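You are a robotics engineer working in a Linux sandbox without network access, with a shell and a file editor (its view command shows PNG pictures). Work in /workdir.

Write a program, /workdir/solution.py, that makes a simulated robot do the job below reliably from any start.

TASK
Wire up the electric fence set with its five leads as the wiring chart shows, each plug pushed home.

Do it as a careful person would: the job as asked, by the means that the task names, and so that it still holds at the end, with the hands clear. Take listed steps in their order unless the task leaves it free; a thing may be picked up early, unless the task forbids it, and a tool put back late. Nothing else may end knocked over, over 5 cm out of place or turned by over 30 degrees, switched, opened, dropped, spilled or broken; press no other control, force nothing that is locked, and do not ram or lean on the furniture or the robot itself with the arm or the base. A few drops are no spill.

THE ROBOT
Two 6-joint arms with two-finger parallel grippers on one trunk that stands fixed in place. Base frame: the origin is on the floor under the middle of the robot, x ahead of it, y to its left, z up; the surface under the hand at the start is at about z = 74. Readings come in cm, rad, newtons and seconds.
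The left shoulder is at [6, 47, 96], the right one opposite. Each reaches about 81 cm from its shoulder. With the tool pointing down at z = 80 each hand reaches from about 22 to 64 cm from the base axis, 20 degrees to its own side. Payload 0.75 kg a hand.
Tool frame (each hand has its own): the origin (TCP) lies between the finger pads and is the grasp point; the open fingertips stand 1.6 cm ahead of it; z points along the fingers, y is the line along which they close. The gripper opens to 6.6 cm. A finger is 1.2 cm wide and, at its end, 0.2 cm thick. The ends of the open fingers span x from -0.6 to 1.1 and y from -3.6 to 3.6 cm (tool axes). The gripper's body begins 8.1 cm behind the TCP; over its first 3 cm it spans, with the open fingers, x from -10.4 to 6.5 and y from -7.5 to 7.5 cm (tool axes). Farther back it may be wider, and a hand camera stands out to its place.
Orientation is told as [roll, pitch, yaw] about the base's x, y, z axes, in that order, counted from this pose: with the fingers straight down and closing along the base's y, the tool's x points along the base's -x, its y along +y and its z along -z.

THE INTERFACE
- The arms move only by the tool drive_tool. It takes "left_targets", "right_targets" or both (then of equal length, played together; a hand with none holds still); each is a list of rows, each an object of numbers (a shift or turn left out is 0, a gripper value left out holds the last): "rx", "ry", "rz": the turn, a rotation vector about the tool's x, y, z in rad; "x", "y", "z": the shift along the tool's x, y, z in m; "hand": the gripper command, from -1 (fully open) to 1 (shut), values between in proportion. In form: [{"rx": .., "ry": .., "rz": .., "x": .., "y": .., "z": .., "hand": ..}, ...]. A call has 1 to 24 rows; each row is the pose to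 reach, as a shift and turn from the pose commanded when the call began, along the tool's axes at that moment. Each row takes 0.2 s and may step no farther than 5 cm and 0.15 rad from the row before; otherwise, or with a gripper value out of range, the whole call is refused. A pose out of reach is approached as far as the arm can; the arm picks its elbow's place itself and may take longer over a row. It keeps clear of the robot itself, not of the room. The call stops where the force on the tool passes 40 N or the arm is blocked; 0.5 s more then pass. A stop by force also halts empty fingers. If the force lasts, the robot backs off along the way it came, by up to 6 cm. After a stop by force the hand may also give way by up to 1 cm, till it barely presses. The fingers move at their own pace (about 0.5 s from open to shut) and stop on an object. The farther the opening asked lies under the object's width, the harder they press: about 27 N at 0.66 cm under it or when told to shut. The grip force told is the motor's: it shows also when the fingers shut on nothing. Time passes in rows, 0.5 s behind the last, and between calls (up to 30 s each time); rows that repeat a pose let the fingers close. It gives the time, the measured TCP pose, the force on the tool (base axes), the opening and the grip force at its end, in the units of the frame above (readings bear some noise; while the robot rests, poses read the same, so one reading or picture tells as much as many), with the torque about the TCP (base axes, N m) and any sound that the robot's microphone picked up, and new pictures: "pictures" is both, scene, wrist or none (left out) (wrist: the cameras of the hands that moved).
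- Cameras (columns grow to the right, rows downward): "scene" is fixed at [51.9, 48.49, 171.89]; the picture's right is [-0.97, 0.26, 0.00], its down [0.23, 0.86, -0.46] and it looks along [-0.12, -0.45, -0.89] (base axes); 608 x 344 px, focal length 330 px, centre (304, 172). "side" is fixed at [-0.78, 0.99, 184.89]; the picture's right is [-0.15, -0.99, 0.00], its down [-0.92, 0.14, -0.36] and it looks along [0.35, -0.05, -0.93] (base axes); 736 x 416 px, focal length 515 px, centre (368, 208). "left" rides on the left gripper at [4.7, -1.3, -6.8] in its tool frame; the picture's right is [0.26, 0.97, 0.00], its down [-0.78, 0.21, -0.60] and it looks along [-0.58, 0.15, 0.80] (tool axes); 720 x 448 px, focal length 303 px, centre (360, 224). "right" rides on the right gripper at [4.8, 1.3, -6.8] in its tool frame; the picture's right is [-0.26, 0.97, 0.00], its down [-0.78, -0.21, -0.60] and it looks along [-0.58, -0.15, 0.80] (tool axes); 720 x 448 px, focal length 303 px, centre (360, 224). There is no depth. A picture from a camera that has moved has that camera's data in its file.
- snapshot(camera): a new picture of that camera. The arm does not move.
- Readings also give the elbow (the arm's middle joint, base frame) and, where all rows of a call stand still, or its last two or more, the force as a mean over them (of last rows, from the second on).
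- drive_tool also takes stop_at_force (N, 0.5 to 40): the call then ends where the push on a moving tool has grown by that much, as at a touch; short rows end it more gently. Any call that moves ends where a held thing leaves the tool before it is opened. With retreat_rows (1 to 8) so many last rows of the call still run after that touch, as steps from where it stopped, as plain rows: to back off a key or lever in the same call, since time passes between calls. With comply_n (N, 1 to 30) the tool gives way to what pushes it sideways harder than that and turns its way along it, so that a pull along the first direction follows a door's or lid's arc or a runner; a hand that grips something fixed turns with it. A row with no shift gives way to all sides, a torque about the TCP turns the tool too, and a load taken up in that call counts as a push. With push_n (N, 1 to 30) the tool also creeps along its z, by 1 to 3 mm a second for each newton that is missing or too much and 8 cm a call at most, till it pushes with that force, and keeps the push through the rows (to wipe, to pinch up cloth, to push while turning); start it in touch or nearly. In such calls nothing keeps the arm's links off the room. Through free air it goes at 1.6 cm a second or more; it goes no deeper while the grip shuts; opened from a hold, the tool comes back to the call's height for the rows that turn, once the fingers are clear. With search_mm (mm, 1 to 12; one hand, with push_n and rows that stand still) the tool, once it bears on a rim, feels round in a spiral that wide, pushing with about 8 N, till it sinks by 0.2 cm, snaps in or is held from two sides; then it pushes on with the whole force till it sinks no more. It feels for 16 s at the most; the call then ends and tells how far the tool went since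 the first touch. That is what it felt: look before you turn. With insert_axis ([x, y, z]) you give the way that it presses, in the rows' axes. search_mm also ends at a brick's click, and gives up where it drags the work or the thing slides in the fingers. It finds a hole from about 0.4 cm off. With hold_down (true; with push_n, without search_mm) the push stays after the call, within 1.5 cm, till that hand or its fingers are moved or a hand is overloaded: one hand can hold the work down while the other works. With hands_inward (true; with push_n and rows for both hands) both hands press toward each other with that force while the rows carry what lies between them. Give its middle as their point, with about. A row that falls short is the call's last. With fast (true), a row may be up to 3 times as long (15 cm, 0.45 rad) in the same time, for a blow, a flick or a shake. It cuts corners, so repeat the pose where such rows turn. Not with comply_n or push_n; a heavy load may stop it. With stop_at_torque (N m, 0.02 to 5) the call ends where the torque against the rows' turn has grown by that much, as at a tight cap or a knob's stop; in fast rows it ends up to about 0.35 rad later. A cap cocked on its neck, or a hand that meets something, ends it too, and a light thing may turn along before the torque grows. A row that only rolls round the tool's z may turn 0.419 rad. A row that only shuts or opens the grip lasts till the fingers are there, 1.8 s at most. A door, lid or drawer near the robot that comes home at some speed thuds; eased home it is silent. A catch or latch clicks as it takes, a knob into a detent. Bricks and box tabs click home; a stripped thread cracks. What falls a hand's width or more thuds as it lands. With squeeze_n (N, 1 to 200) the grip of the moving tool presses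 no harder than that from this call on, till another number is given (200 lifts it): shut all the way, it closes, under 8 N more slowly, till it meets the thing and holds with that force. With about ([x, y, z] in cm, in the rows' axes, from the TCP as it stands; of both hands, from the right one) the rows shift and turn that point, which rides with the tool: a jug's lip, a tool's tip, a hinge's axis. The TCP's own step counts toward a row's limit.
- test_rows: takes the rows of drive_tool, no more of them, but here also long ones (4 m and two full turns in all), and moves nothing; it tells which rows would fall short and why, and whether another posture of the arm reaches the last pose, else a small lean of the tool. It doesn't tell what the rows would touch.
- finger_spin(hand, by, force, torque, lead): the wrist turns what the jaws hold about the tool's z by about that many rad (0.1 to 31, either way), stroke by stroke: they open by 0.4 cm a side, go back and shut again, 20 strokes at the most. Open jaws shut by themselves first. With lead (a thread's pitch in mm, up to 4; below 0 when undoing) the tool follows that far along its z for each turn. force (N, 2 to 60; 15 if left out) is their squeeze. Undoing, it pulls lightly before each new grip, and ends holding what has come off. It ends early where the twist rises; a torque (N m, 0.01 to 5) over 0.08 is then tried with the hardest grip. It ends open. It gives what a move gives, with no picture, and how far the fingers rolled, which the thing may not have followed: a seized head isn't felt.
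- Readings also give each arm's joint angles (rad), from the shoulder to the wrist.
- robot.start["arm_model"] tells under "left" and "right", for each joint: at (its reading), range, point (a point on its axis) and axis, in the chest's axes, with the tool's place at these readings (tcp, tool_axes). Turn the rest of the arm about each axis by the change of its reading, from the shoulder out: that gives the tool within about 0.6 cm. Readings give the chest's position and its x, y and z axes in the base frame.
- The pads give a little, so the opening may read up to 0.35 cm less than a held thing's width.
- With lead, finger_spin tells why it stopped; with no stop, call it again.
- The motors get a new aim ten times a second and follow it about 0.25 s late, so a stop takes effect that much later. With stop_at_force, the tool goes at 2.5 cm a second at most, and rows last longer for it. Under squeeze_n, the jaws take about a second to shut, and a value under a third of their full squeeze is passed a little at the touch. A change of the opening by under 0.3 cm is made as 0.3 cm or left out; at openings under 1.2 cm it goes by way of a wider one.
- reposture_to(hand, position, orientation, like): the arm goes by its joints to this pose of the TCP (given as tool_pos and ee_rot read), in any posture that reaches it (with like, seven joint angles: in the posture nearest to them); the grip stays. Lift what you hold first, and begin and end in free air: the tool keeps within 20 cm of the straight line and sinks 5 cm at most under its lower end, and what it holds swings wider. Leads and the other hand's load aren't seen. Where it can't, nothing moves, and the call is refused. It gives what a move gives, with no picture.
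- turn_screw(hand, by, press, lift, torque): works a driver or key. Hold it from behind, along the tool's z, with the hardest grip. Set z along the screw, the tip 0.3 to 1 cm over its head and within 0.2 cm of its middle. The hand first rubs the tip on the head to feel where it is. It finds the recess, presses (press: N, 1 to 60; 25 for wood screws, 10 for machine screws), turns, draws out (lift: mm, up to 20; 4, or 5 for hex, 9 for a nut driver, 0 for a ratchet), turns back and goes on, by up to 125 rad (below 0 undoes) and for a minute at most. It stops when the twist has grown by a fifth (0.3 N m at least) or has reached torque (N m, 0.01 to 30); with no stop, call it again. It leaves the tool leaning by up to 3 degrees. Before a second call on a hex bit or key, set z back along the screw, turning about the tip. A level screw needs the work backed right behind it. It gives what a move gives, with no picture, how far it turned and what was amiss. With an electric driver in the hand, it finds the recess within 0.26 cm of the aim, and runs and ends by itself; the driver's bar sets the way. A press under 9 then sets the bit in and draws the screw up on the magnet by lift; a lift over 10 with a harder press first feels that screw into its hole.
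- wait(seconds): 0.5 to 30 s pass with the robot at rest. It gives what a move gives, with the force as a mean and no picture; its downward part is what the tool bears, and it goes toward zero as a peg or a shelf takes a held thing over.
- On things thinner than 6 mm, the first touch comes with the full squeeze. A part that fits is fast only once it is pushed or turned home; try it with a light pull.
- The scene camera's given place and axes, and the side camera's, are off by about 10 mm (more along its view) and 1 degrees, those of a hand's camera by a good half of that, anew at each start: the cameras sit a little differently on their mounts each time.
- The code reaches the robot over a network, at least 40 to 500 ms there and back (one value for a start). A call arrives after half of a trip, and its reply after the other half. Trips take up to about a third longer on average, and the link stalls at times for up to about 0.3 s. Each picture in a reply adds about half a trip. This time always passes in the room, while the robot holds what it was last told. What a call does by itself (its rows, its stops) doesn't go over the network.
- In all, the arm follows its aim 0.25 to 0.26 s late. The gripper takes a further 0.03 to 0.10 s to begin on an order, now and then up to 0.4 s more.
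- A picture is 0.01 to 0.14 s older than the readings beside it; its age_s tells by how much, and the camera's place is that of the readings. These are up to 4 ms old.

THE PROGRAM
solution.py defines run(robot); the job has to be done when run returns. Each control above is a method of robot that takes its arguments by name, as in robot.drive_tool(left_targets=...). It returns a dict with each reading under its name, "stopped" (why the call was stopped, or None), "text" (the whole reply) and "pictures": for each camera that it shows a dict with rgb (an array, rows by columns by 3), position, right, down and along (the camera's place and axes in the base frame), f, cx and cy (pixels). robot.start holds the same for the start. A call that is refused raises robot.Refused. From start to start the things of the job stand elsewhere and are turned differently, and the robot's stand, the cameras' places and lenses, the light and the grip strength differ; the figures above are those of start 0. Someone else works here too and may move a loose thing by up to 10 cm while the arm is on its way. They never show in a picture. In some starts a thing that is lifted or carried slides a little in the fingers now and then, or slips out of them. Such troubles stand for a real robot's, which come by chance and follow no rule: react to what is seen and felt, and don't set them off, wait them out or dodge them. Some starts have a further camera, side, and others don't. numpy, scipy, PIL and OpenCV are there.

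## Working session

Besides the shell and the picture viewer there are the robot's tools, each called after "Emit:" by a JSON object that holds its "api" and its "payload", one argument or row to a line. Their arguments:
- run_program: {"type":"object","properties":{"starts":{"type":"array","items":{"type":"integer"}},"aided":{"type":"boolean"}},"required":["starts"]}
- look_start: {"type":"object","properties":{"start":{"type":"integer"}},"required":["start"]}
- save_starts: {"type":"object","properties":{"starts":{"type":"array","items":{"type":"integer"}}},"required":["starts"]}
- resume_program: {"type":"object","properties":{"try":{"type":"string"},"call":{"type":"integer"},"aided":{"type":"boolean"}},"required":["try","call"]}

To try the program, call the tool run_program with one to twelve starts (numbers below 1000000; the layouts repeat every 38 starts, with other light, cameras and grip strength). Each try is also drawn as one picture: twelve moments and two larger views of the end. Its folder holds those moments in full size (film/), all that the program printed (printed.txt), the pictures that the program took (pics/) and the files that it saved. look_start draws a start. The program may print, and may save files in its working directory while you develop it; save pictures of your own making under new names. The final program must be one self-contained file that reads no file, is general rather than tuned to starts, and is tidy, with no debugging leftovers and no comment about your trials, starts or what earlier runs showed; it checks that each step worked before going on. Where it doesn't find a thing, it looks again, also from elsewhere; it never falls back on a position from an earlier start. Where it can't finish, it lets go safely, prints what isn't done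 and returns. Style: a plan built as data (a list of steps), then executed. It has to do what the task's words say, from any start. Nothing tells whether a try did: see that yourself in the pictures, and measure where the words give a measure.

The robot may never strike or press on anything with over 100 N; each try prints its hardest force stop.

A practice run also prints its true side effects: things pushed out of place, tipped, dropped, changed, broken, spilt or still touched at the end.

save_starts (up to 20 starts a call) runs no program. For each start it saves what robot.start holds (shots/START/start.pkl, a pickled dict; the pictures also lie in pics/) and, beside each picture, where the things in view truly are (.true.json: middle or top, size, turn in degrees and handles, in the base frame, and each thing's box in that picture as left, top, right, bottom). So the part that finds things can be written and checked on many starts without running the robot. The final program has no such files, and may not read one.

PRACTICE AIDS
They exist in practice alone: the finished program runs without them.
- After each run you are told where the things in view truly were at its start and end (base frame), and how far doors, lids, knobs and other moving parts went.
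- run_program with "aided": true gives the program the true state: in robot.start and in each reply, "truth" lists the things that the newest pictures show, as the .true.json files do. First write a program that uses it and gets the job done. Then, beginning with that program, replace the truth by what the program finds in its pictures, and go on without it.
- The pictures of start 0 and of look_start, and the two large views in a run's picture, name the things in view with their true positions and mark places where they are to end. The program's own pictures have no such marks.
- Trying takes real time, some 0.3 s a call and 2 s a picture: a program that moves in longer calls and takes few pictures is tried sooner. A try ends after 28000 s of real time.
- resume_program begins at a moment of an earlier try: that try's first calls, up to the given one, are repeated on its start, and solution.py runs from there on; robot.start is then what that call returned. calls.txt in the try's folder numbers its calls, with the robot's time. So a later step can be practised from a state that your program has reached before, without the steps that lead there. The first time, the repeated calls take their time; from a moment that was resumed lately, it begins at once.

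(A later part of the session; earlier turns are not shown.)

```bash
cd /workdir; ls; ls dev; cat dev/kin.py; cat dev/bot.py
```

```text
dev
pics
runs
shots
solution.py
start0
__pycache__
a1.py
a2.py
a3.py
a4.py
a5.py
a6.py
a7.py
a8.py
a9.py
b1.py
b2.py
b3.py
b4.py
b5.py
b6.py
b7.py
base.py
bot.py
c1.py
crop.py
e1.py
fine.py
kin.py
lg.sh
m_scene_0.png
m_scene_1.png
m_scene_2.png
m_scene_3.png
m_scene_4.png
m_side_0.png
m_side_1.png
m_side_2.png
m_side_3.png
m_side_4.png
mont.py
t.png
tile.py
truth.py
vis0.py
import numpy as np
from scipy.spatial.transform import Rotation as Rot
DOWN=np.diag([-1.,1,-1])
def ry(a):
    c,s=np.cos(a),np.sin(a); return np.array([[c,0,s],[0,1,0],[-s,0,c]])
def rz(a):
    c,s=np.cos(a),np.sin(a); return np.array([[c,-s,0],[s,c,0],[0,0,1]])
UP,FORE,HAND,BEND=np.hypot(30,6),30.0,20.0,np.arctan2(6,30)
SH={'left':np.array([6.,47,96]),'right':np.array([6.,-47,96])}
MIR={'left':np.array([-1,1,1,-1,1,-1.]),'right':np.ones(6)}
LO=np.array([-3.054,-1.815,0.035,-3.054,-1.833,-3.054]);HI=np.array([3.054,1.222,3.107,3.054,2.199,3.054])
def fk(h,q):
    q=q*MIR[h]; A=rz(q[0]); e=SH[h]+A@ry(q[1]+BEND)[:,2]*UP; B=A@ry(q[1]+q[2]); w=e+B[:,2]*FORE
    R=B@rz(q[3])@ry(q[4])@rz(q[5]); return w+HAND*R[:,2],R
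def ik(h,p,R,flip=False):
    w=p-HAND*R[:,2]-SH[h]; r=np.hypot(w[0],w[1]); d=np.linalg.norm(w)
    if d>UP+FORE-0.05: return None
    a=np.arctan2(r,w[2]); q1=np.arctan2(w[1],w[0])
    u=a-np.arccos((UP**2+d*d-FORE**2)/(2*UP*d)); f=a+np.arccos((FORE**2+d*d-UP**2)/(2*FORE*d))
    W=(rz(q1)@ry(f)).T@R; s=-1 if flip else 1
    q5=s*np.arccos(np.clip(W[2,2],-1,1)); q4=np.arctan2(s*W[1,2],s*W[0,2]); q6=np.arctan2(s*W[2,1],-s*W[2,0])
    return np.array([q1,u-BEND,f-u+BEND,q4,q5,q6])*MIR[h]
def joints(r,h): return np.delete(np.array(r[h+'_joint angles']),2)
def ori(psi,tau): return rz(np.radians(psi))@ry(np.radians(tau))@DOWN
def jac(h,q):
    p,R=fk(h,q); J=np.zeros((6,6))
    for k in range(6):
        a,A=fk(h,q+1e-5*np.eye(6)[k]); J[:3,k]=(a-p)/1e-5/100; J[3:,k]=Rot.from_matrix(A@R.T).as_rotvec()/1e-5
    return J
import time, pickle, os, sys
sys.path.insert(0,'/workdir/dev')
import numpy as np, cv2
from kin import *
np.set_printoptions(precision=2,suppress=True,linewidth=170)
import builtins
_F=[]
def print(*a,**k):
    if not _F: _F.append(open("log.txt","w"))
    builtins.print(*a,**k,file=_F[0],flush=True)
def pose(r,h):
    return np.array(r[h+'_tool_pos'],float), Rot.from_euler('xyz',r[h+'_ee_rot']).as_matrix()@DOWN
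def rpy(R): return Rot.from_matrix(R@DOWN).as_euler('xyz').tolist()
def rv(R): return Rot.from_matrix(R).as_rotvec()
def rot(v): return Rot.from_rotvec(v).as_matrix()
def wrist_path(h,q0,p0,p1,q1,n=60):
    out=[];q=q0.copy()
    for s in np.linspace(0,1,n+1)[1:]:
        p=p0+(p1-p0)*s; q[3:]=q0[3:]+(q1[3:]-q0[3:])*s
        for _ in range(4):
            c=fk(h,q)[0]; J=np.array([(fk(h,q+1e-4*np.eye(6)[k])[0]-c)/1e-4 for k in range(3)]).T
            q[:3]+=np.linalg.solve(J.T@J+np.eye(3),J.T@(p-c))
        out.append((p,fk(h,q)[1]))
    return out
class Bot:
    def __init__(s,robot):
        s.robot=robot; s.r=robot.start; s.log=[]
        s.cmd={h:pose(s.r,h) for h in('left','right')}
    def pose(s,h): return pose(s.r,h)
    def drive(s,h,poses,hand=None,pics='none',**kw):
        for i in range(0,len(poses),24):
            p0,Ra=s.cmd[h]; rows=[]
            for p,R in poses[i:i+24]:
                row=dict(zip(['x','y','z','rx','ry','rz'],map(float,np.r_[Ra.T@(p-p0)/100,rv(Ra.T@R)])))
                if hand is not None: row['hand']=float(hand)
                rows.append(row)
            t=time.time()
            r=s.robot.drive_tool(**{h+'_targets':rows},pictures=pics if i+24>=len(poses) else 'none',**kw)
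            s.r=r; s.cmd[h]=(p,R); s.log.append((h,r,(p,R)))
            pm,Rm=pose(r,h)
            print(f"[{len(s.log)}] t={r['t']:.1f} real={time.time()-t:.1f} {h} n={len(rows)} cmd={p} err={pm-p} rot={np.degrees(rv(Rm@R.T))} F={r[h+'_wrist_force']} w={r[h+'_gripper_width']} g={r[h+'_finger_force']} q={joints(r,h)} stop={r['stopped']}")
            extra=[l for l in r['text'].split('\n') if not l.startswith(('t:','left_','right_','chest','left joints','right joints'))]
            if extra: print('     ',extra)
            if r['stopped'] or 'out of reach' in r['text'] or 'push_n' in kw or 'comply_n' in kw:
                s.cmd[h]=(pm,Rm); break
        return r
    def line(s,h,p,R=None,step=3.0,rstep=0.12,hold=0,**kw):
        p0,Ra=s.cmd[h]; p=np.array(p,float); R=Ra if R is None else R; w=rv(Ra.T@R)
        n=max(1,int(np.ceil(max(np.linalg.norm(p-p0)/step,np.linalg.norm(w)/rstep))))
        return s.drive(h,[(p0+(p-p0)*k/n,Ra@rot(w*k/n)) for k in list(range(1,n+1))+[n]*hold],**kw)
    def swing(s,h,p,R,flip=False,step=3.0,rstep=0.12,**kw):
        p=np.array(p,float); p0,Ra=s.cmd[h]; qm=joints(s.r,h); q0=ik(h,p0,Ra,qm[4]<0); q1=ik(h,p,R,flip)
        assert q1 is not None and (q1>LO).all() and (q1<HI).all(),q1
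        path=wrist_path(h,q0,p0,p,q1); path[-1]=(p,R); out=[];last=(p0,Ra)
        for k,(a,A) in enumerate(path[:-1]):
            b,B=path[k+1]
            if np.linalg.norm(b-last[0])>step or np.linalg.norm(rv(B.T@last[1]))>rstep: out.append((a,A)); last=(a,A)
        return s.drive(h,out+[(p,R)],**kw)
    def nudge(s,h,p,R=None,gain=1.0,**kw):
        pm,Rm=s.pose(h); p0,Ra=s.cmd[h]
        return s.line(h,p0+gain*(np.array(p)-pm),Ra if R is None else rot(gain*rv(R@Rm.T))@Ra,**kw)
    def snap(s,c):
        r=s.robot.snapshot(camera=c); s.log.append(('snap',r,None)); return r
    def truth(s,r,name):
        for t in r.get('truth',[]):
            if name in t['name'] and 'plug' in t['name']: print('   T',{k:v for k,v in t.items() if k not in('size',)})
    def save(s,name='log.pkl'):
        pickle.dump(s.log,open(name,'wb'))
def hand_for(w): return 1-2*w/6.6
PLAY=np.array([4,18,10,12,8,8])*1e-3
def fine(b,h,p,R,n=1,hold=1,**kw):
    fl=joints(b.r,h)[4]<0; pm,Rm=b.pose(h); qm=ik(h,pm,Rm,fl); rows=[]
    for k in list(range(1,n+1))+[n]*hold:
        a=pm+(p-pm)*k/n; A=rot(rv(R@Rm.T)*k/n)@Rm; q=ik(h,a,A,fl); e=ik(h,p,R,fl)-qm
        c,C=fk(h,q+PLAY*np.clip(e/0.002,-1,1)); rows.append((c,C))
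    r=b.drive(h,rows,**kw); pm,Rm=b.pose(h); print('      fine err',pm-p,np.degrees(rv(Rm@R.T)))
    return r
```

```bash
cd /workdir; cat dev/vis0.py; cat dev/fine.py; cat dev/c1.py; cat solution.py
```

```text
import numpy as np, cv2
from scipy.spatial.transform import Rotation as Rot
def unit(v): return v/np.linalg.norm(v,axis=-1,keepdims=True)
def dot(a,b): return (a*b).sum(-1,keepdims=True)
class View:
    def __init__(s,pic):
        s.rgb=pic['rgb']; s.p=np.array(pic['position'],float); s.f=pic['f']; s.c=np.array([pic['cx'],pic['cy']])-0.5
        s.R=Rot.from_matrix(np.array([pic['right'],pic['down'],pic['along']],float).T).as_matrix()
        s.img=cv2.GaussianBlur(s.rgb.astype(np.float32),(0,0),0.7)
    def proj(s,X):
        Y=(X-s.p)@s.R; return Y[...,:2]/Y[...,2:]*s.f+s.c
    def ray(s,u): 
        u=np.asarray(u,float); return unit(np.concatenate([(u-s.c)/s.f,np.ones(u.shape[:-1]+(1,))],-1))@s.R.T
    def outline(s,X,T):
        u=s.proj(X); t=unit(s.proj(X+0.01*T)-u); return u,np.stack([t[...,1],-t[...,0]],-1)
    def sample(s,img,u):
        v=u.reshape(-1,u.shape[-2],2).astype(np.float32)
        return cv2.remap(img,v[...,0],v[...,1],cv2.INTER_LINEAR,borderMode=cv2.BORDER_REPLICATE).reshape(u.shape[:-1]+img.shape[2:])
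    def edges(s,u,n,reach):
        d=np.arange(-reach-1,reach+1.01,0.25); P=s.sample(s.img,u[:,None]+d[None,:,None]*n[:,None])
        g=np.linalg.norm(P[:,4:]-P[:,:-4],axis=2); d=d[2:-2]
        peak=(g[:,1:-1]>=g[:,2:])&(g[:,1:-1]>g[:,:-2])
        sc=np.sqrt(g[:,1:-1])*peak*np.exp(-0.5*(d[1:-1]/reach)**2); k=sc.argmax(1)+1; i=np.arange(len(u))
        k2=np.clip(k,2,len(d)-3); a,b,c=g[i,k2-2],g[i,k2],g[i,k2+2]
        off=d[k2]+0.5*np.clip(0.5*(a-c)/np.minimum(a-2*b+c,-1e-3),-1,1)
        return off,g[i,k]*(sc.max(1)>0)
DIM=dict(rp=0.3175,Lp=3.0,rb=0.7,Lb=2.7,Lk=1.0,k0=0.4,k1=0.27)
def plug_model(F,a,cam,D=DIM):
    e=cam-F; h=dot(e,a); v=e-h*a; dist=np.linalg.norm(v,axis=-1,keepdims=True); v=v/dist; w=np.cross(a,v); X=[];T=[];part=[]
    def side(s,r,k,slope=0):
        for sg in(-1,1):
            for si,ri in zip(s,np.broadcast_to(r,len(s))):
                c=ri/dist; X.append(F+si*a+ri*(c*v+sg*np.sqrt(1-c*c)*w)); T.append(sg*a+slope*w); part.append(k)
    def arc(s,r,facing,k,ph):
        for f in ph:
            c=np.where(facing,-np.cos(f),np.cos(f)); X.append(F+s*a+r*(c*v+np.sin(f)*w)); T.append(-np.sin(f)*np.where(facing,-1,1)*v+np.cos(f)*w); part.append(k)
    side(np.linspace(0.15,D['Lp']-D['rp']-0.1,20),D['rp'],0)
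    side(np.linspace(-0.15,-D['Lb']+0.15,20),D['rb'],1)
    t=np.linspace(0.2,0.85,6); side(-D['Lb']-t*D['Lk'],D['k0']+t*(D['k1']-D['k0']),2,(D['k0']-D['k1'])/D['Lk'])
    arc(0,D['rb'],h>0,3,np.linspace(-1,1,12)); arc(-D['Lb'],D['rb'],h<-D['Lb'],4,np.linspace(-1,1,12))
    arc(-D['Lb']-D['Lk'],D['k1'],h<-D['Lb']-D['Lk'],5,np.linspace(-0.7,0.7,5))
    C=F+(D['Lp']-D['rp'])*a; up=unit(np.cross(unit(cam-C),w)); up=up*np.sign(dot(up,a))
    for b in np.linspace(-1.1,1.1,9):
        X.append(C+D['rp']*(np.cos(b)*up+np.sin(b)*w)); T.append(-np.sin(b)*up+np.cos(b)*w); part.append(6)
    return np.stack(X,-2),np.stack(T,-2),np.array(part)
RING=dict(Ro=1.15,Rd=0.36,dz=0.0)
def ring_model(C,n,D=RING):
    e1=unit(np.cross(n,[0,1,0.])); e2=np.cross(n,e1); X=[];T=[];part=[]
    for k,(r,z,m) in enumerate([(D['Ro'],0,64),(D['Rd'],D['dz'],24)]):
        for f in np.arange(m)*2*np.pi/m:
            X.append(C+z*n+r*(np.cos(f)*e1+np.sin(f)*e2)); T.append(-np.sin(f)*e1+np.cos(f)*e2); part.append(k)
    return np.stack(X,-2),np.stack(T,-2),np.array(part)
def turn(a,d):
    e1=unit(np.cross(a,[0.13,0.5,0.86] if abs(a[2])<0.7 else [0,1,0.])); e2=np.cross(a,e1); return unit(a+d[0]*e1+d[1]*e2)
def fit(views,model,x,sig,reaches=(6,4,3,2,2,1.5,1.5)):
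    """model(x) -> list of (X,T) per view"""
    x0=x.copy()
    for reach in reaches:
        M=model(x); U=[v.outline(*m[:2]) for v,m in zip(views,M)]; E=[v.edges(u,n,reach) for v,(u,n) in zip(views,U)]
        off=np.concatenate([e[0] for e in E]); g=np.concatenate([e[1] for e in E])
        J=np.array([np.concatenate([((v.proj(m[0])-u)*n).sum(1) for v,m,(u,n) in zip(views,model(x+1e-4*d),U)])/1e-4 for d in np.eye(len(x))]).T
        dx=np.zeros(len(x))
        for it in range(6):
            r=off-J@dx; w=(g*g/(g*g+100))/(1+(r/(reach/4))**2)**(1 if it<2 else 2)/0.4**2
            H=J.T@(w[:,None]*J)+np.diag(1/sig**2); dx=np.linalg.solve(H,J.T@(w*off)-(x-x0)/sig**2)
        x=x+dx
    return x,np.linalg.inv(H),off-J@dx,g,w
def draw(v,pts,box=None,k=4):
    if box is None:
        u=np.vstack(pts); box=[max(0,int(u[:,0].min())-20),max(0,int(u[:,1].min())-15),int(u[:,0].max())+20,int(u[:,1].max())+15]
    im=cv2.resize(v.rgb[box[1]:box[3],box[0]:box[2]],None,fx=k,fy=k,interpolation=cv2.INTER_CUBIC)
    for u in np.vstack(pts): cv2.circle(im,tuple(np.round(((u-box[:2]+0.5)*k-0.5)*4).astype(int).tolist()),5,(255,0,255),-1,cv2.LINE_AA,2)
    return im
DIM.update(Lp=2.98,Lb=2.6,Lk=1.02,rb=0.688,rp=0.31,k0=0.4,k1=0.27); RING.update(Rd=0.382,dz=0.036)
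def score(v,X,T,blur):
    if not hasattr(v,'G'): v.G={}
    if blur not in v.G:
        gx,gy=[cv2.Sobel(v.img,-1,*d)/8 for d in((1,0),(0,1))]
        S=np.dstack([(gx*gx).sum(2),(gx*gy).sum(2),(gy*gy).sum(2)]); m=S[...,0]+S[...,2]; S/=(m+64)[...,None]
        v.G[blur]=cv2.GaussianBlur(S,(0,0),blur)
    u,n=v.outline(X,T); S=v.sample(v.G[blur],u)
    return (S[...,0]-S[...,2])*(n[...,0]**2-n[...,1]**2)+4*S[...,1]*n[...,0]*n[...,1]
def cem(f,sig,n=1500,blurs=(3,2,2,1.5,1,1,0.7),seed=0):
    rng=np.random.default_rng(seed); x=rng.normal(0,1,(3*n,len(sig)))*sig
    for b in blurs:
        s=f(x,b)-0.004*((x/sig)**2).sum(1); k=np.argsort(-s)[:n//25]; top=x[k]
        x=top.repeat(25,0); x=x+0.5*(top[rng.integers(len(top),size=len(x))]-top[rng.integers(len(top),size=len(x))])*rng.random((len(x),1))+rng.normal(0,0.02,x.shape)*sig; x[0]=top[0]
    return top[0],s.max()
def find_ring(v,C,n,sig):
    d,s=cem(lambda x,b:score(v,*ring_model(C+x,np.tile(n,(len(x),1)))[:2],b).mean(1),np.array(sig),600)
    x,Cv,*_=fit([v],lambda x:[ring_model(C+d+x[:3],turn(n,x[3:5]))],np.zeros(5),np.array([1,1,1,.1,.1]),(4,3,2,2,1.5,1.5))
    C,n=C+d+x[:3],turn(n,x[3:5]); return C,n,score(v,*ring_model(C,n)[:2],0.7).mean()
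def find_held(v,F,a,y,sig=(0.2,0.3,0.15,0.15,0.03),seeds=2):
    nrm=unit(np.cross(y,a)); y=np.cross(a,nrm)
    def par(x): return F+x[...,0:1]*a+x[...,1:2]*nrm+x[...,2:3]*y, unit(a+x[...,3:4]*nrm+x[...,4:5]*y)
    best=None
    for seed in range(seeds):
        d,s=cem(lambda x,b:score(v,*plug_model(*par(x),v.p)[:2],b).mean(1),np.array(sig),seed=seed)
        x,Cv,r,g,w=fit([v],lambda x:[plug_model(*par(x),v.p)],d,np.array(sig),(3,2,2,1.5,1.5))
        s=score(v,*plug_model(*par(x),v.p)[:2],0.7).mean()
        if best is None or s>best[2]: best=(*par(x),s,np.sqrt(np.diag(Cv)))
    return best
from bot import *
from vis0 import *
DIM.update(Lp=3.03,Lb=2.645,Lk=1.04,rb=0.7,rp=0.315); RING.update(Ro=1.1,Rd=0.365,dz=0.035)
BAND=np.array([2.5,14,6.5,3,3.5,0.5])*1e-3; STIFF=np.array([100,200,200,50,170,30.])
class Fine:
    def __init__(s,b,h):
        s.b=b; s.h=h; s.fl=joints(b.r,h)[4]<0; s.mid=np.zeros(6); s.load=np.zeros(6)
    def q(s): return ik(s.h,*s.b.pose(s.h),s.fl)
    def go(s,pt,move,turn=np.zeros(3),force=0,n=1,**kw):
        b,h=s.b,s.h; q=s.q(); p,R=b.pose(h); J=jac(h,q); arm=R@pt/100
        J[:3]+=np.cross(J[3:].T,arm).T
        W=np.diag([1/.0002]*3+[1/.004]*3); d=np.linalg.solve(J.T@W@W@J+np.eye(6)/0.01**2,J.T@W@W@np.r_[move/100,turn])
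        qc=ik(h,*b.cmd[h],s.fl); lag=qc-q-s.load; s.mid=np.clip(s.mid,lag-BAND,lag+BAND)
        lag=np.where(abs(d)>0.7e-3,s.mid+np.sign(d)*BAND,lag)+d; s.load=-force*J[2]/STIFF; goal=q+lag+s.load
        r=b.drive(h,[fk(h,qc+(goal-qc)*i/n) for i in range(1,n+1)],**kw)
        print('      d',np.round(d*1e3),'got',np.round((s.q()-q)*1e3),'lag',np.round(lag*1e3),'load',np.round(s.load*1e3))
        return r
import sys; sys.path.insert(0,'/workdir/dev')
from vis0 import *; import pickle,time; from tile import tile; from bot import pose,rv,rot
np.set_printoptions(precision=2,suppress=True,linewidth=200)
RING.update(Ro=1.1,Rd=0.365,dz=0.035)
ROW=-np.r_[0,np.cumsum([10.5,10.8,5.2,5.2,9.1,6.7,5.7,10.8,6.0])]; TOP=80.3
def ortho(v,z,x0,x1,y0,y1,k):
    xs,ys=np.meshgrid(np.arange(x0,x1,1/k),np.arange(y0,y1,1/k),indexing='ij'); X=np.dstack([xs,ys,np.full(xs.shape,z)])
    u=v.proj(X).astype(np.float32); H,W=v.rgb.shape[:2]
    ok=((X-v.p)@v.R[:,2]>1)&(u[...,0]>=0)&(u[...,0]<W-1)&(u[...,1]>=0)&(u[...,1]<H-1)
    return cv2.remap(v.img,u[...,0],u[...,1],cv2.INTER_LINEAR)*ok[...,None],X,ok
def dots(v):
    k=10; im,X,ok=ortho(v,TOP,42,70,-60,45,k); g=cv2.GaussianBlur(im.min(2)*0.5+im.mean(2)*0.5,(0,0),0.8)
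    ring=np.zeros((19,19),np.uint8); cv2.circle(ring,(9,9),7,1,1); cv2.circle(ring,(9,9),8,1,1)
    lo,hi=cv2.erode(g,ring),cv2.dilate(g,ring); s=(lo-g-0.5*(hi-lo))/(hi+30)
    i,j=np.nonzero((s==cv2.dilate(s,np.ones((15,15))))&(s>0.08)&ok); o=np.argsort(-s[i,j])[:20]
    return X[i[o],j[o]],s[i[o],j[o]],im
def match(P,w):
    best=(0,)
    for a in range(len(P)):
        for b in range(len(P)):
            d=P[a,:2]-P[b,:2]
            if d[1]<8 or abs(d[0])>0.25*d[1]: continue
            for i in range(10):
                for j in range(i+1,10):
                    sc=np.linalg.norm(d)/(ROW[i]-ROW[j])
                    if abs(np.log(sc))>0.25: continue
                    Q=P[a,:2]+np.outer((ROW-ROW[i])/(ROW[i]-ROW[j]),d); D=np.linalg.norm(Q[:,None]-P[:,:2],axis=2)
                    if not 8<Q[0,1]<45: continue
                    s=(np.exp(-0.5*(D/0.5)**2)*np.minimum(w,0.4)).max(1).sum()-3*np.log(sc)**2
                    if s>best[0]: best=(s,[(n,D[n].argmin()) for n in range(10) if D[n].min()<1.0])
    return best
def row_model(x,idx,row=ROW):
    R=rot(x[3:6]); C=x[:3]+np.outer(row[idx]-row[idx].mean(),R[:,1]); X,T,_=ring_model(C,np.tile(R[:,2],(len(C),1))); return X.reshape(-1,3),T.reshape(-1,3),C
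if __name__=='__main__':
  from scipy.optimize import least_squares
  allv=[]
  for st in (0,2,7,8):
    L=pickle.load(open(f'runs/007_start{st}/log.pkl','rb')); ims=[]
    for i,(tag,r,c) in enumerate(L):
        for h in('left','right'):
            if h not in r.get('pictures',{}) or i==0: continue
            v=View(r['pictures'][h]); P,w,im=dots(v); m=match(P,w)
            if len(m)<2 or len(m[1])<3: continue
            idx=np.array([a for a,b in m[1]]); U=v.proj(P[[b for a,b in m[1]]]); x0=np.r_[P[[b for a,b in m[1]]].mean(0),0,0,0]
            x=least_squares(lambda x:np.r_[(v.proj(row_model(x,idx)[2])-U).ravel(),x[3:]/0.1],x0).x
            x,Cv,rr,g,ww=fit([v],lambda x:[row_model(x,idx)[:2]],x,np.array([2,2,2,.1,.1,.1]),(4,3,2,2,1.5,1.5))
            p,R=pose(r,h); E=rot(x[3:6]).T; C=row_model(x,idx)[2]; S0=p+E@(C[0]-p)-[0,ROW[idx[0]],0]
            print(st,h[0],i,'%.2f'%m[0],idx,'base',np.degrees(rv(E)),'tool',np.degrees(R.T@rv(E)),'sd',np.degrees(np.sqrt(np.diag(Cv))[3:]),'S0',S0,'res %.2f'%np.median(abs(rr)),'tau %.0f'%np.degrees(np.arccos(-R[2,2])))
            allv.append((r['pictures'][h],idx,x))
  pickle.dump(allv,open('/tmp/allv.pkl','wb'))
import sys; sys.path.insert(0,'/workdir/dev')
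from fine import *
def run(robot):
    b=Bot(robot); h='left'; b.cmd[h]=pickle.load(open('/workdir/runs/015_start0/log.pkl','rb'))[9][2]
    S=dict(C=np.array([49.11,27.32,79.77]),n=np.array([.025,.025,1]),F=np.array([.81,.11,1.48]),a=np.array([np.sin(.985),-0.014,np.cos(.985)]))
    def frame():
        n=unit(S['n']); e1=unit(np.cross([0,1,0],n)); return np.array([e1,np.cross(n,e1),n])
    def rel(s):
        p,R=b.pose(h); return frame()@(p+R@(S['F']+S['a']*s)-S['C'])
    def rep(r): print('   body',rel(0)*10,'T',r[h+'_ft_torque'],[(t['centre'],t['tilt']) for t in r['truth'] if 'yellow jack' in t['name']][:1])
    def push(F,n=15):
        p,R=b.cmd[h]
        r=b.drive(h,[(p,R)]*n,push_n=F,comply_n=1,insert_axis=(R.T@-unit(S['n'])).tolist(),pics='wrist'); rep(r); return r
    b.cmd[h]=b.pose(h); p,R=b.pose(h)
    rep(b.line(h,p+[-0.6,0.3,2.0],hold=1))
    rep(b.line(h,b.cmd[h][0],hand=hand_for(2.0),hold=2))
    goal=p+[-0.2,-0.1,0.9]
    for k in range(6):
        rep(b.nudge(h,goal,R,hold=1))
    rep(b.line(h,b.cmd[h][0],hand=1,hold=3,pics='wrist'))
    for F in (12,18,24,30):
        r=push(F)
        if 'click' in r['text'] or r['stopped']: break
    b.save()
```

View /workdir/start0/pics/000_scene.png

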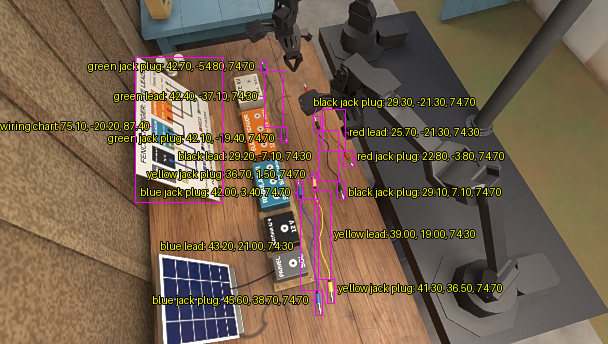

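```bash
cd /workdir; ls runs/007_start0/pics | head -60; cat dev/tile.py dev/truth.py; cat runs/007_start0/log.txt | cut -c1-220 | head -40; ls shots/0 shots/0/pics
```

```text
000_left.json
000_left.png
000_right.json
000_right.png
000_scene.json
000_scene.png
000_side.json
000_side.png
013_left.json
013_left.png
013_right.json
013_right.png
014_left.json
014_left.png
014_right.json
014_right.png
015_left.json
015_left.png
015_right.json
015_right.png
018_left.json
018_left.png
020_left.json
020_left.png
021_left.json
021_left.png
022_left.json
022_left.png
023_left.json
023_left.png
027_left.json
027_left.png
028_right.json
028_right.png
029_right.json
029_right.png
031_right.json
031_right.png
032_right.json
032_right.png
036_right.json
036_right.png
import sys,cv2,numpy as np
def tile(ims,cols=2,out='/workdir/dev/t.png',scale=1.0,labels=None):
    ims=[cv2.imread(i) if isinstance(i,str) else i[...,::-1].copy() for i in ims]
    H=max(i.shape[0] for i in ims);W=max(i.shape[1] for i in ims)
    ims=[cv2.copyMakeBorder(i,0,H-i.shape[0],0,W-i.shape[1],0) for i in ims]
    if scale!=1: ims=[cv2.resize(i,None,fx=scale,fy=scale,interpolation=cv2.INTER_AREA if scale<1 else cv2.INTER_CUBIC) for i in ims]
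    if labels:
        for i,l in zip(ims,labels): cv2.putText(i,str(l),(3,14),0,0.5,(0,255,255),1)
    while len(ims)%cols: ims.append(np.zeros_like(ims[0]))
    cv2.imwrite(out,np.vstack([np.hstack(ims[k:k+cols]) for k in range(0,len(ims),cols)]))
if __name__=='__main__':
    fs=sys.argv[3:]
    tile(fs,int(sys.argv[1]),scale=float(sys.argv[2]),labels=[f.split('/')[-1][:-4] for f in fs])
import json,glob,numpy as np
def truth(i):
    T={}
    for f in glob.glob(f'/workdir/shots/{i}/pics/*.true.json'):
        for t in json.load(open(f))['things']:
            T[(t['name'],tuple(t['centre']))]=t
    return list(T.values())
if __name__=='__main__':
    names=set()
    for i in range(38):
        T=truth(i)
        names|={t['name'] for t in T}
        s=f'{i:2d} '
        for c in ['yellow','blue','black','red','green']:
            P=sorted([t for t in T if t['name']==c+' jack plug'],key=lambda t:-t['centre'][1])
            s+=c[0:3]+' '+' '.join('(%4.0f,%4.0f)'%(t['centre'][0],t['centre'][1]) for t in P)+' %4.0f '%((P[0]['yaw'])%360-180)
        ch=([t for t in T if t['name']=='wiring chart']+[{'centre':0,'yaw':0}])[0]
        print(s,ch['centre'],ch['yaw'],P[0]['centre'][2])
    print(names)
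shots/0:
pics
start.pkl

shots/0/pics:
000_left.json
000_left.png
000_left.true.json
000_right.json
000_right.png
000_right.true.json
000_scene.json
000_scene.png
000_scene.true.json
000_side.json
000_side.png
000_side.true.jsoncat: runs/007_start0/log.txt: No such file or directory
```

View /workdir/start0/pics/000_side.png

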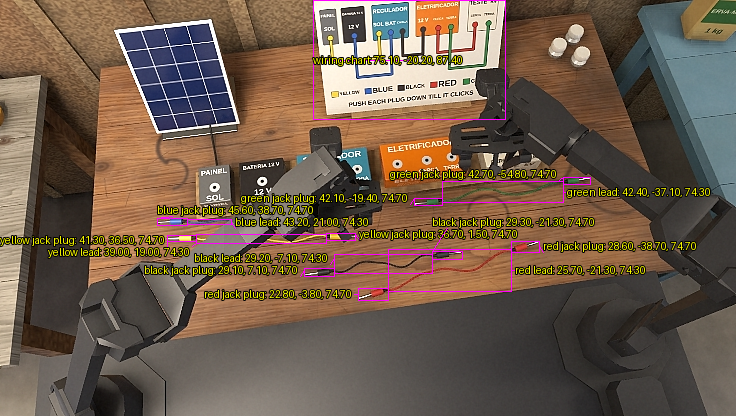

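```bash
cd /workdir; python dev/tile.py 2 1 runs/007_start0/pics/01[345]_{left,right}.png; python dev/truth.py
```

```text
 0 yel (  41,  36) (  37,   2)   -8 blu (  46,  39) (  42,   3)   -6 bla (  29,   7) (  29, -21)    0 red (  23,  -4) (  29, -39)    9 gre (  42, -19) (  43, -55)    1  [75.1, -20.2, 87.4] -91.0 74.7
 1 yel (  43,  42) (  37,   7)  -10 blu (  33,  29) (  29,  -6)   -6 bla (  28,  16) (  24, -12)   -8 red (  34,  -4) (  31, -40)   -5 gre (  40, -10) (  37, -45)   -6  0 0 74.7
 2 yel (  42,  32) (  38,  -3)   -6 blu (  32,  34) (  34,  -1)    4 bla (  23,  -3) (  28, -30)   11 red (  31, -14) (  27, -50)   -6 gre (  42,  -6) (  42, -41)    0  0 0 74.7
 3 yel (  40,  35) (  37,  -0)   -6 blu (  23,  25) (  22, -11)   -1 bla (  30,  -4) (  26, -32)   -6 red (  34,  -7) (  32, -43)   -3 gre (  36, -17) (  41, -52)    7  [71.8, -23.0, 87.4] -99.0 74.7
 4 yel (  42,  36) (  39,   0)   -4 blu (  36,  31) (  35,  -4)   -2 bla (  28,  -8) (  35, -35)    2 red (  33, -20) (  33, -55)    0 gre (  39, -16) (  41, -51)    3  [73.6, -12.8, 87.4] -99.0 74.7
 5 yel (  36,  31) (  41,  -4)    8 blu (  30,  28) (  33,  -8)    6 bla (  27,  -7) (  24, -35)   -6 red (  32, -18) (  24, -52)  -14 gre (  41, -16) (  41, -52)    0  [73.3, -25.0, 87.4] -84.0 74.7
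 6 yel (  43,  25) (  40, -10)   -5 blu (  35,  26) (  36,  -9)    1 bla (  30, -13) (  27, -41)   -6 red (  35, -28) (  35, -63)   -2 gre (  41, -26) (  29, -58)   -8  0 0 74.7
 7 yel (  52,  28) (  51,  -7)   -1 blu (  47,  29) (  43,  -6)   -6 bla (  37,  -7) (  34, -35)   -6 red (  44, -17) (  37, -52)  -10 gre (  50, -22) (  42, -56)  -14  0 0 74.7
 8 yel (  45,  38) (  42,   2)   -5 blu (  33,  37) (  38,   2)    7 bla (  32,   7) (  28, -21)   -9 red (  39,  -8) (  40, -43)    1 gre (  46,  -9) (  43, -44)   -5  0 0 74.7
 9 yel (  39,  34) (  38,  -2)   -2 blu (  33,  26) (  23,  -8)  -15 bla (  27,   9) (  25, -20)   -4 red (  33, -22) (  40, -57)   11 gre (  39, -13) (  39, -48)    0  [72.4, -10.8, 87.4] -86.0 74.7
10 yel (  42,  32) (  40,  -3)   -4 blu (  29,  37) (  35,   2)    9 bla (  25,   1) (  30, -27)   10 red (  36, -23) (  38, -58)    2 gre (  32, -10) (  37, -44)    8  0 0 74.7
11 yel (  49,  28) (  51,  -7)    3 blu (  45,  27) (  47,  -9)    2 bla (  33,   7) (  37, -21)    8 red (  42, -14) (  44, -49)    2 gre (  50, -22) (  52, -57)    3  0 0 74.7
12 yel (  38,  35) (  40,  -1)    3 blu (  32,  31) (  32,  -5)    0 bla (  27,   2) (  22, -26)  -10 red (  37, -22) (  40, -57)    5 gre (  41, -11) (  36, -46)   -7  [72.9, -15.0, 87.4] -89.0 74.7
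13 yel (  33,  20) (  29, -15)   -7 blu (  39,  27) (  46,  -8)   12 bla (  32,  -2) (  32, -30)   -5 red (  40, -21) (  33, -56)  -12 gre (  47, -24) (  47, -59)    0  0 0 74.7
14 yel (  38,  31) (  38,  -4)    0 blu (  24,  32) (  23,  -4)   -1 bla (  25,  11) (  25, -17)    0 red (  34,  -6) (  36, -42)    3 gre (  35, -16) (  35, -51)   -1  0 0 74.7
15 yel (  38,  36) (  37,   1)   -1 blu (  27,  32) (  24,  -4)   -5 bla (  22,   7) (  24, -21)    7 red (  32,  -8) (  26, -43)  -10 gre (  39, -11) (  35, -46)   -6  0 0 74.7
16 yel (  38,  23) (  37, -12)   -1 blu (  32,  20) (  24, -15)  -14 bla (  30, -13) (  28, -41)   -4 red (  34, -24) (  32, -59)   -2 gre (  39, -23) (  39, -58)    0  [71.0, -19.9, 87.4] -93.0 74.7
17 yel (  42,  37) (  39,   2)   -6 blu (  33,  33) (  33,  -2)    0 bla (  29,  -6) (  23, -33)  -13 red (  34, -16) (  30, -51)   -6 gre (  40,  -8) (  37, -43)   -5  0 0 74.7
18 yel (  40,  42) (  40,   7)    0 blu (  24,  38) (  30,   3)    9 bla (  22,   7) (  29, -21)   14 red (  32, -10) (  26, -45)  -10 gre (  42, -10) (  42, -45)    0  [69.9, -5.2, 87.4] -93.0 74.7
19 yel (  47,  31) (  47,  -4)    0 blu (  38,  15) (  28, -19)  -16 bla (  35, -10) (  34, -38)    0 red (  39, -17) (  34, -52)   -9 gre (  46, -19) (  45, -54)   -1  0 0 74.7
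20 yel (  38,  29) (  42,  -7)    5 blu (  26,  30) (  31,  -5)    9 bla (  29,   7) (  29, -21)    0 red (  33, -20) (  29, -55)   -8 gre (  40, -15) (  36, -50)   -7  0 0 74.7
21 yel (  40,  42) (  38,   6)   -3 blu (  28,  34) (  23,  -1)   -9 bla (  29,  19) (  23,  -9)  -11 red (  31,   8) (  34, -27)    5 gre (  41,  -5) (  39, -40)   -5  [70.4, -4.5, 87.4] -83.0 74.7
22 yel (  39,  32) (  39,  -3)    0 blu (  28,  34) (  35,  -0)   12 bla (  27,   7) (  24, -21)   -7 red (  35, -21) (  44, -55)   29 gre (  40, -16) (  37, -51)    2  0 0 74.7
23 yel (  42,  33) (  39,  -2)   -6 blu (  25,  30) (  34,  -4)   14 bla (  28,   1) (  24, -27)   -7 red (  32, -17) (  31, -52)   -2 gre (  41, -20) (  46, -55)    8  0 0 74.7
24 yel (  42,  34) (  40,  -1)   -3 blu (  34,  31) (  34,  -5)    1 bla (  24,   4) (  24, -25)   -1 red (  31, -14) (  33, -49)    2 gre (  40, -19) (  41, -55)    1  [70.5, -9.6, 87.4] -96.0 74.7
25 yel (  39,  37) (  37,   2)   -3 blu (  26,  32) (  30,  -3)    7 bla (  29,   7) (  28, -21)   -1 red (  34, -24) (  41, -58)   11 gre (  35,  -9) (  28, -44)  -12  0 0 74.7
26 yel (  44,  35) (  43,   0)   -2 blu (  28,  29) (  29,  -6)    3 bla (  35,   0) (  29, -28)  -12 red (  39, -16) (  37, -52)   -4 gre (  44,  -9) (  42, -44)   -2  0 0 74.7
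27 yel (  42,  32) (  40,  -4)   -3 blu (  24,  31) (  32,  -4)   14 bla (  23,   1) (  28, -27)   10 red (  31, -12) (  27, -48)   -7 gre (  34, -16) (  36, -51)    2  [72.9, -9.5, 87.4] -96.0 74.7
28 yel (  40,  38) (  38,   3)   -3 blu (  36,  43) (  33,   8)   -5 bla (  29,  16) (  29, -12)    2 red (  31,  -4) (  25, -38)   -7 gre (  38, -11) (  36, -46)   -3  [74.6, -5.6, 87.4] -77.0 74.7
29 yel (  48,  37) (  45,   2)   -5 blu (  29,  35) (  40,   1)   17 bla (  32,   3) (  33, -25)    2 red (  34, -14) (  38, -49)    7 gre (  47, -20) (  47, -55)    0  [74.4, -1.2, 87.4] -85.0 74.7
30 yel (  39,  36) (  40,   0)    2 blu (  30,  32) (  30,  -3)    1 bla (  28,  11) (  29, -18)    2 red (  35, -14) (  35, -49)    0 gre (  40, -11) (  39, -46)   -3  [73.5, -3.7, 87.4] -83.0 74.7
31 yel (  42,  38) (  46,   3)   13 blu (  47,  40) (  38,   7)   -4 bla (  32,  10) (  29, -18)   -7 red (  36,  -8) (  31, -43)   -8 gre (  45,  -7) (  44, -43)   -2  [73.6, -18.0, 87.4] -87.0 74.7
32 yel (  45,  35) (  44,  -1)   -2 blu (  29,  30) (  40,  -3)   18 bla (  32,   1) (  30, -28)   -5 red (  39, -20) (  37, -55)   -3 gre (  46, -18) (  44, -54)   -2  0 0 74.7
33 yel (  47,  34) (  44,  -1)   -4 blu (  27,  23) (  27, -12)    0 bla (  33,  14) (  31, -14)   -4 red (  39, -10) (  34, -45)  -16 gre (  35,  -9) (  43, -44)    8  0 0 74.7
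34 yel (  40,  36) (  39,   0)   -3 blu (  33,  33) (  33,  -2)    0 bla (  22,  -1) (  22, -30)   -1 red (  34, -11) (  32, -46)   -4 gre (  42, -10) (  41, -45)   -2  [74.2, -20.5, 87.4] -89.0 74.7
35 yel (  39,  43) (  37,   8)   -4 blu (  23,  38) (  22,   3)   -2 bla (  28,   9) (  27, -19)   -2 red (  32,  -2) (  26, -36)  -11 gre (  42,   1) (  39, -34)   -4  [68.4, 9.7, 87.4] -91.0 74.7
36 yel (  36,  31) (  38,  -4)    3 blu (  26,  21) (  29, -14)    5 bla (  23,  -1) (  24, -29)    2 red (  34, -20) (  34, -55)    0 gre (  39, -17) (  38, -52)   -2  [74.8, -8.7, 87.4] -76.0 74.7
37 yel (  41,  31) (  40,  -5)   -1 blu (  29,  32) (  32,  -3)    6 bla (  23,  11) (  27, -17)    8 red (  42, -23) (  42, -58)    0 gre (  35, -12) (  42, -47)   11  0 0 74.7
{'wiring chart', 'black lead', 'blue lead', 'green lead', 'blue jack plug', 'black jack plug', 'green jack plug', 'red lead', 'yellow jack plug', 'red jack plug', 'yellow lead'}
```

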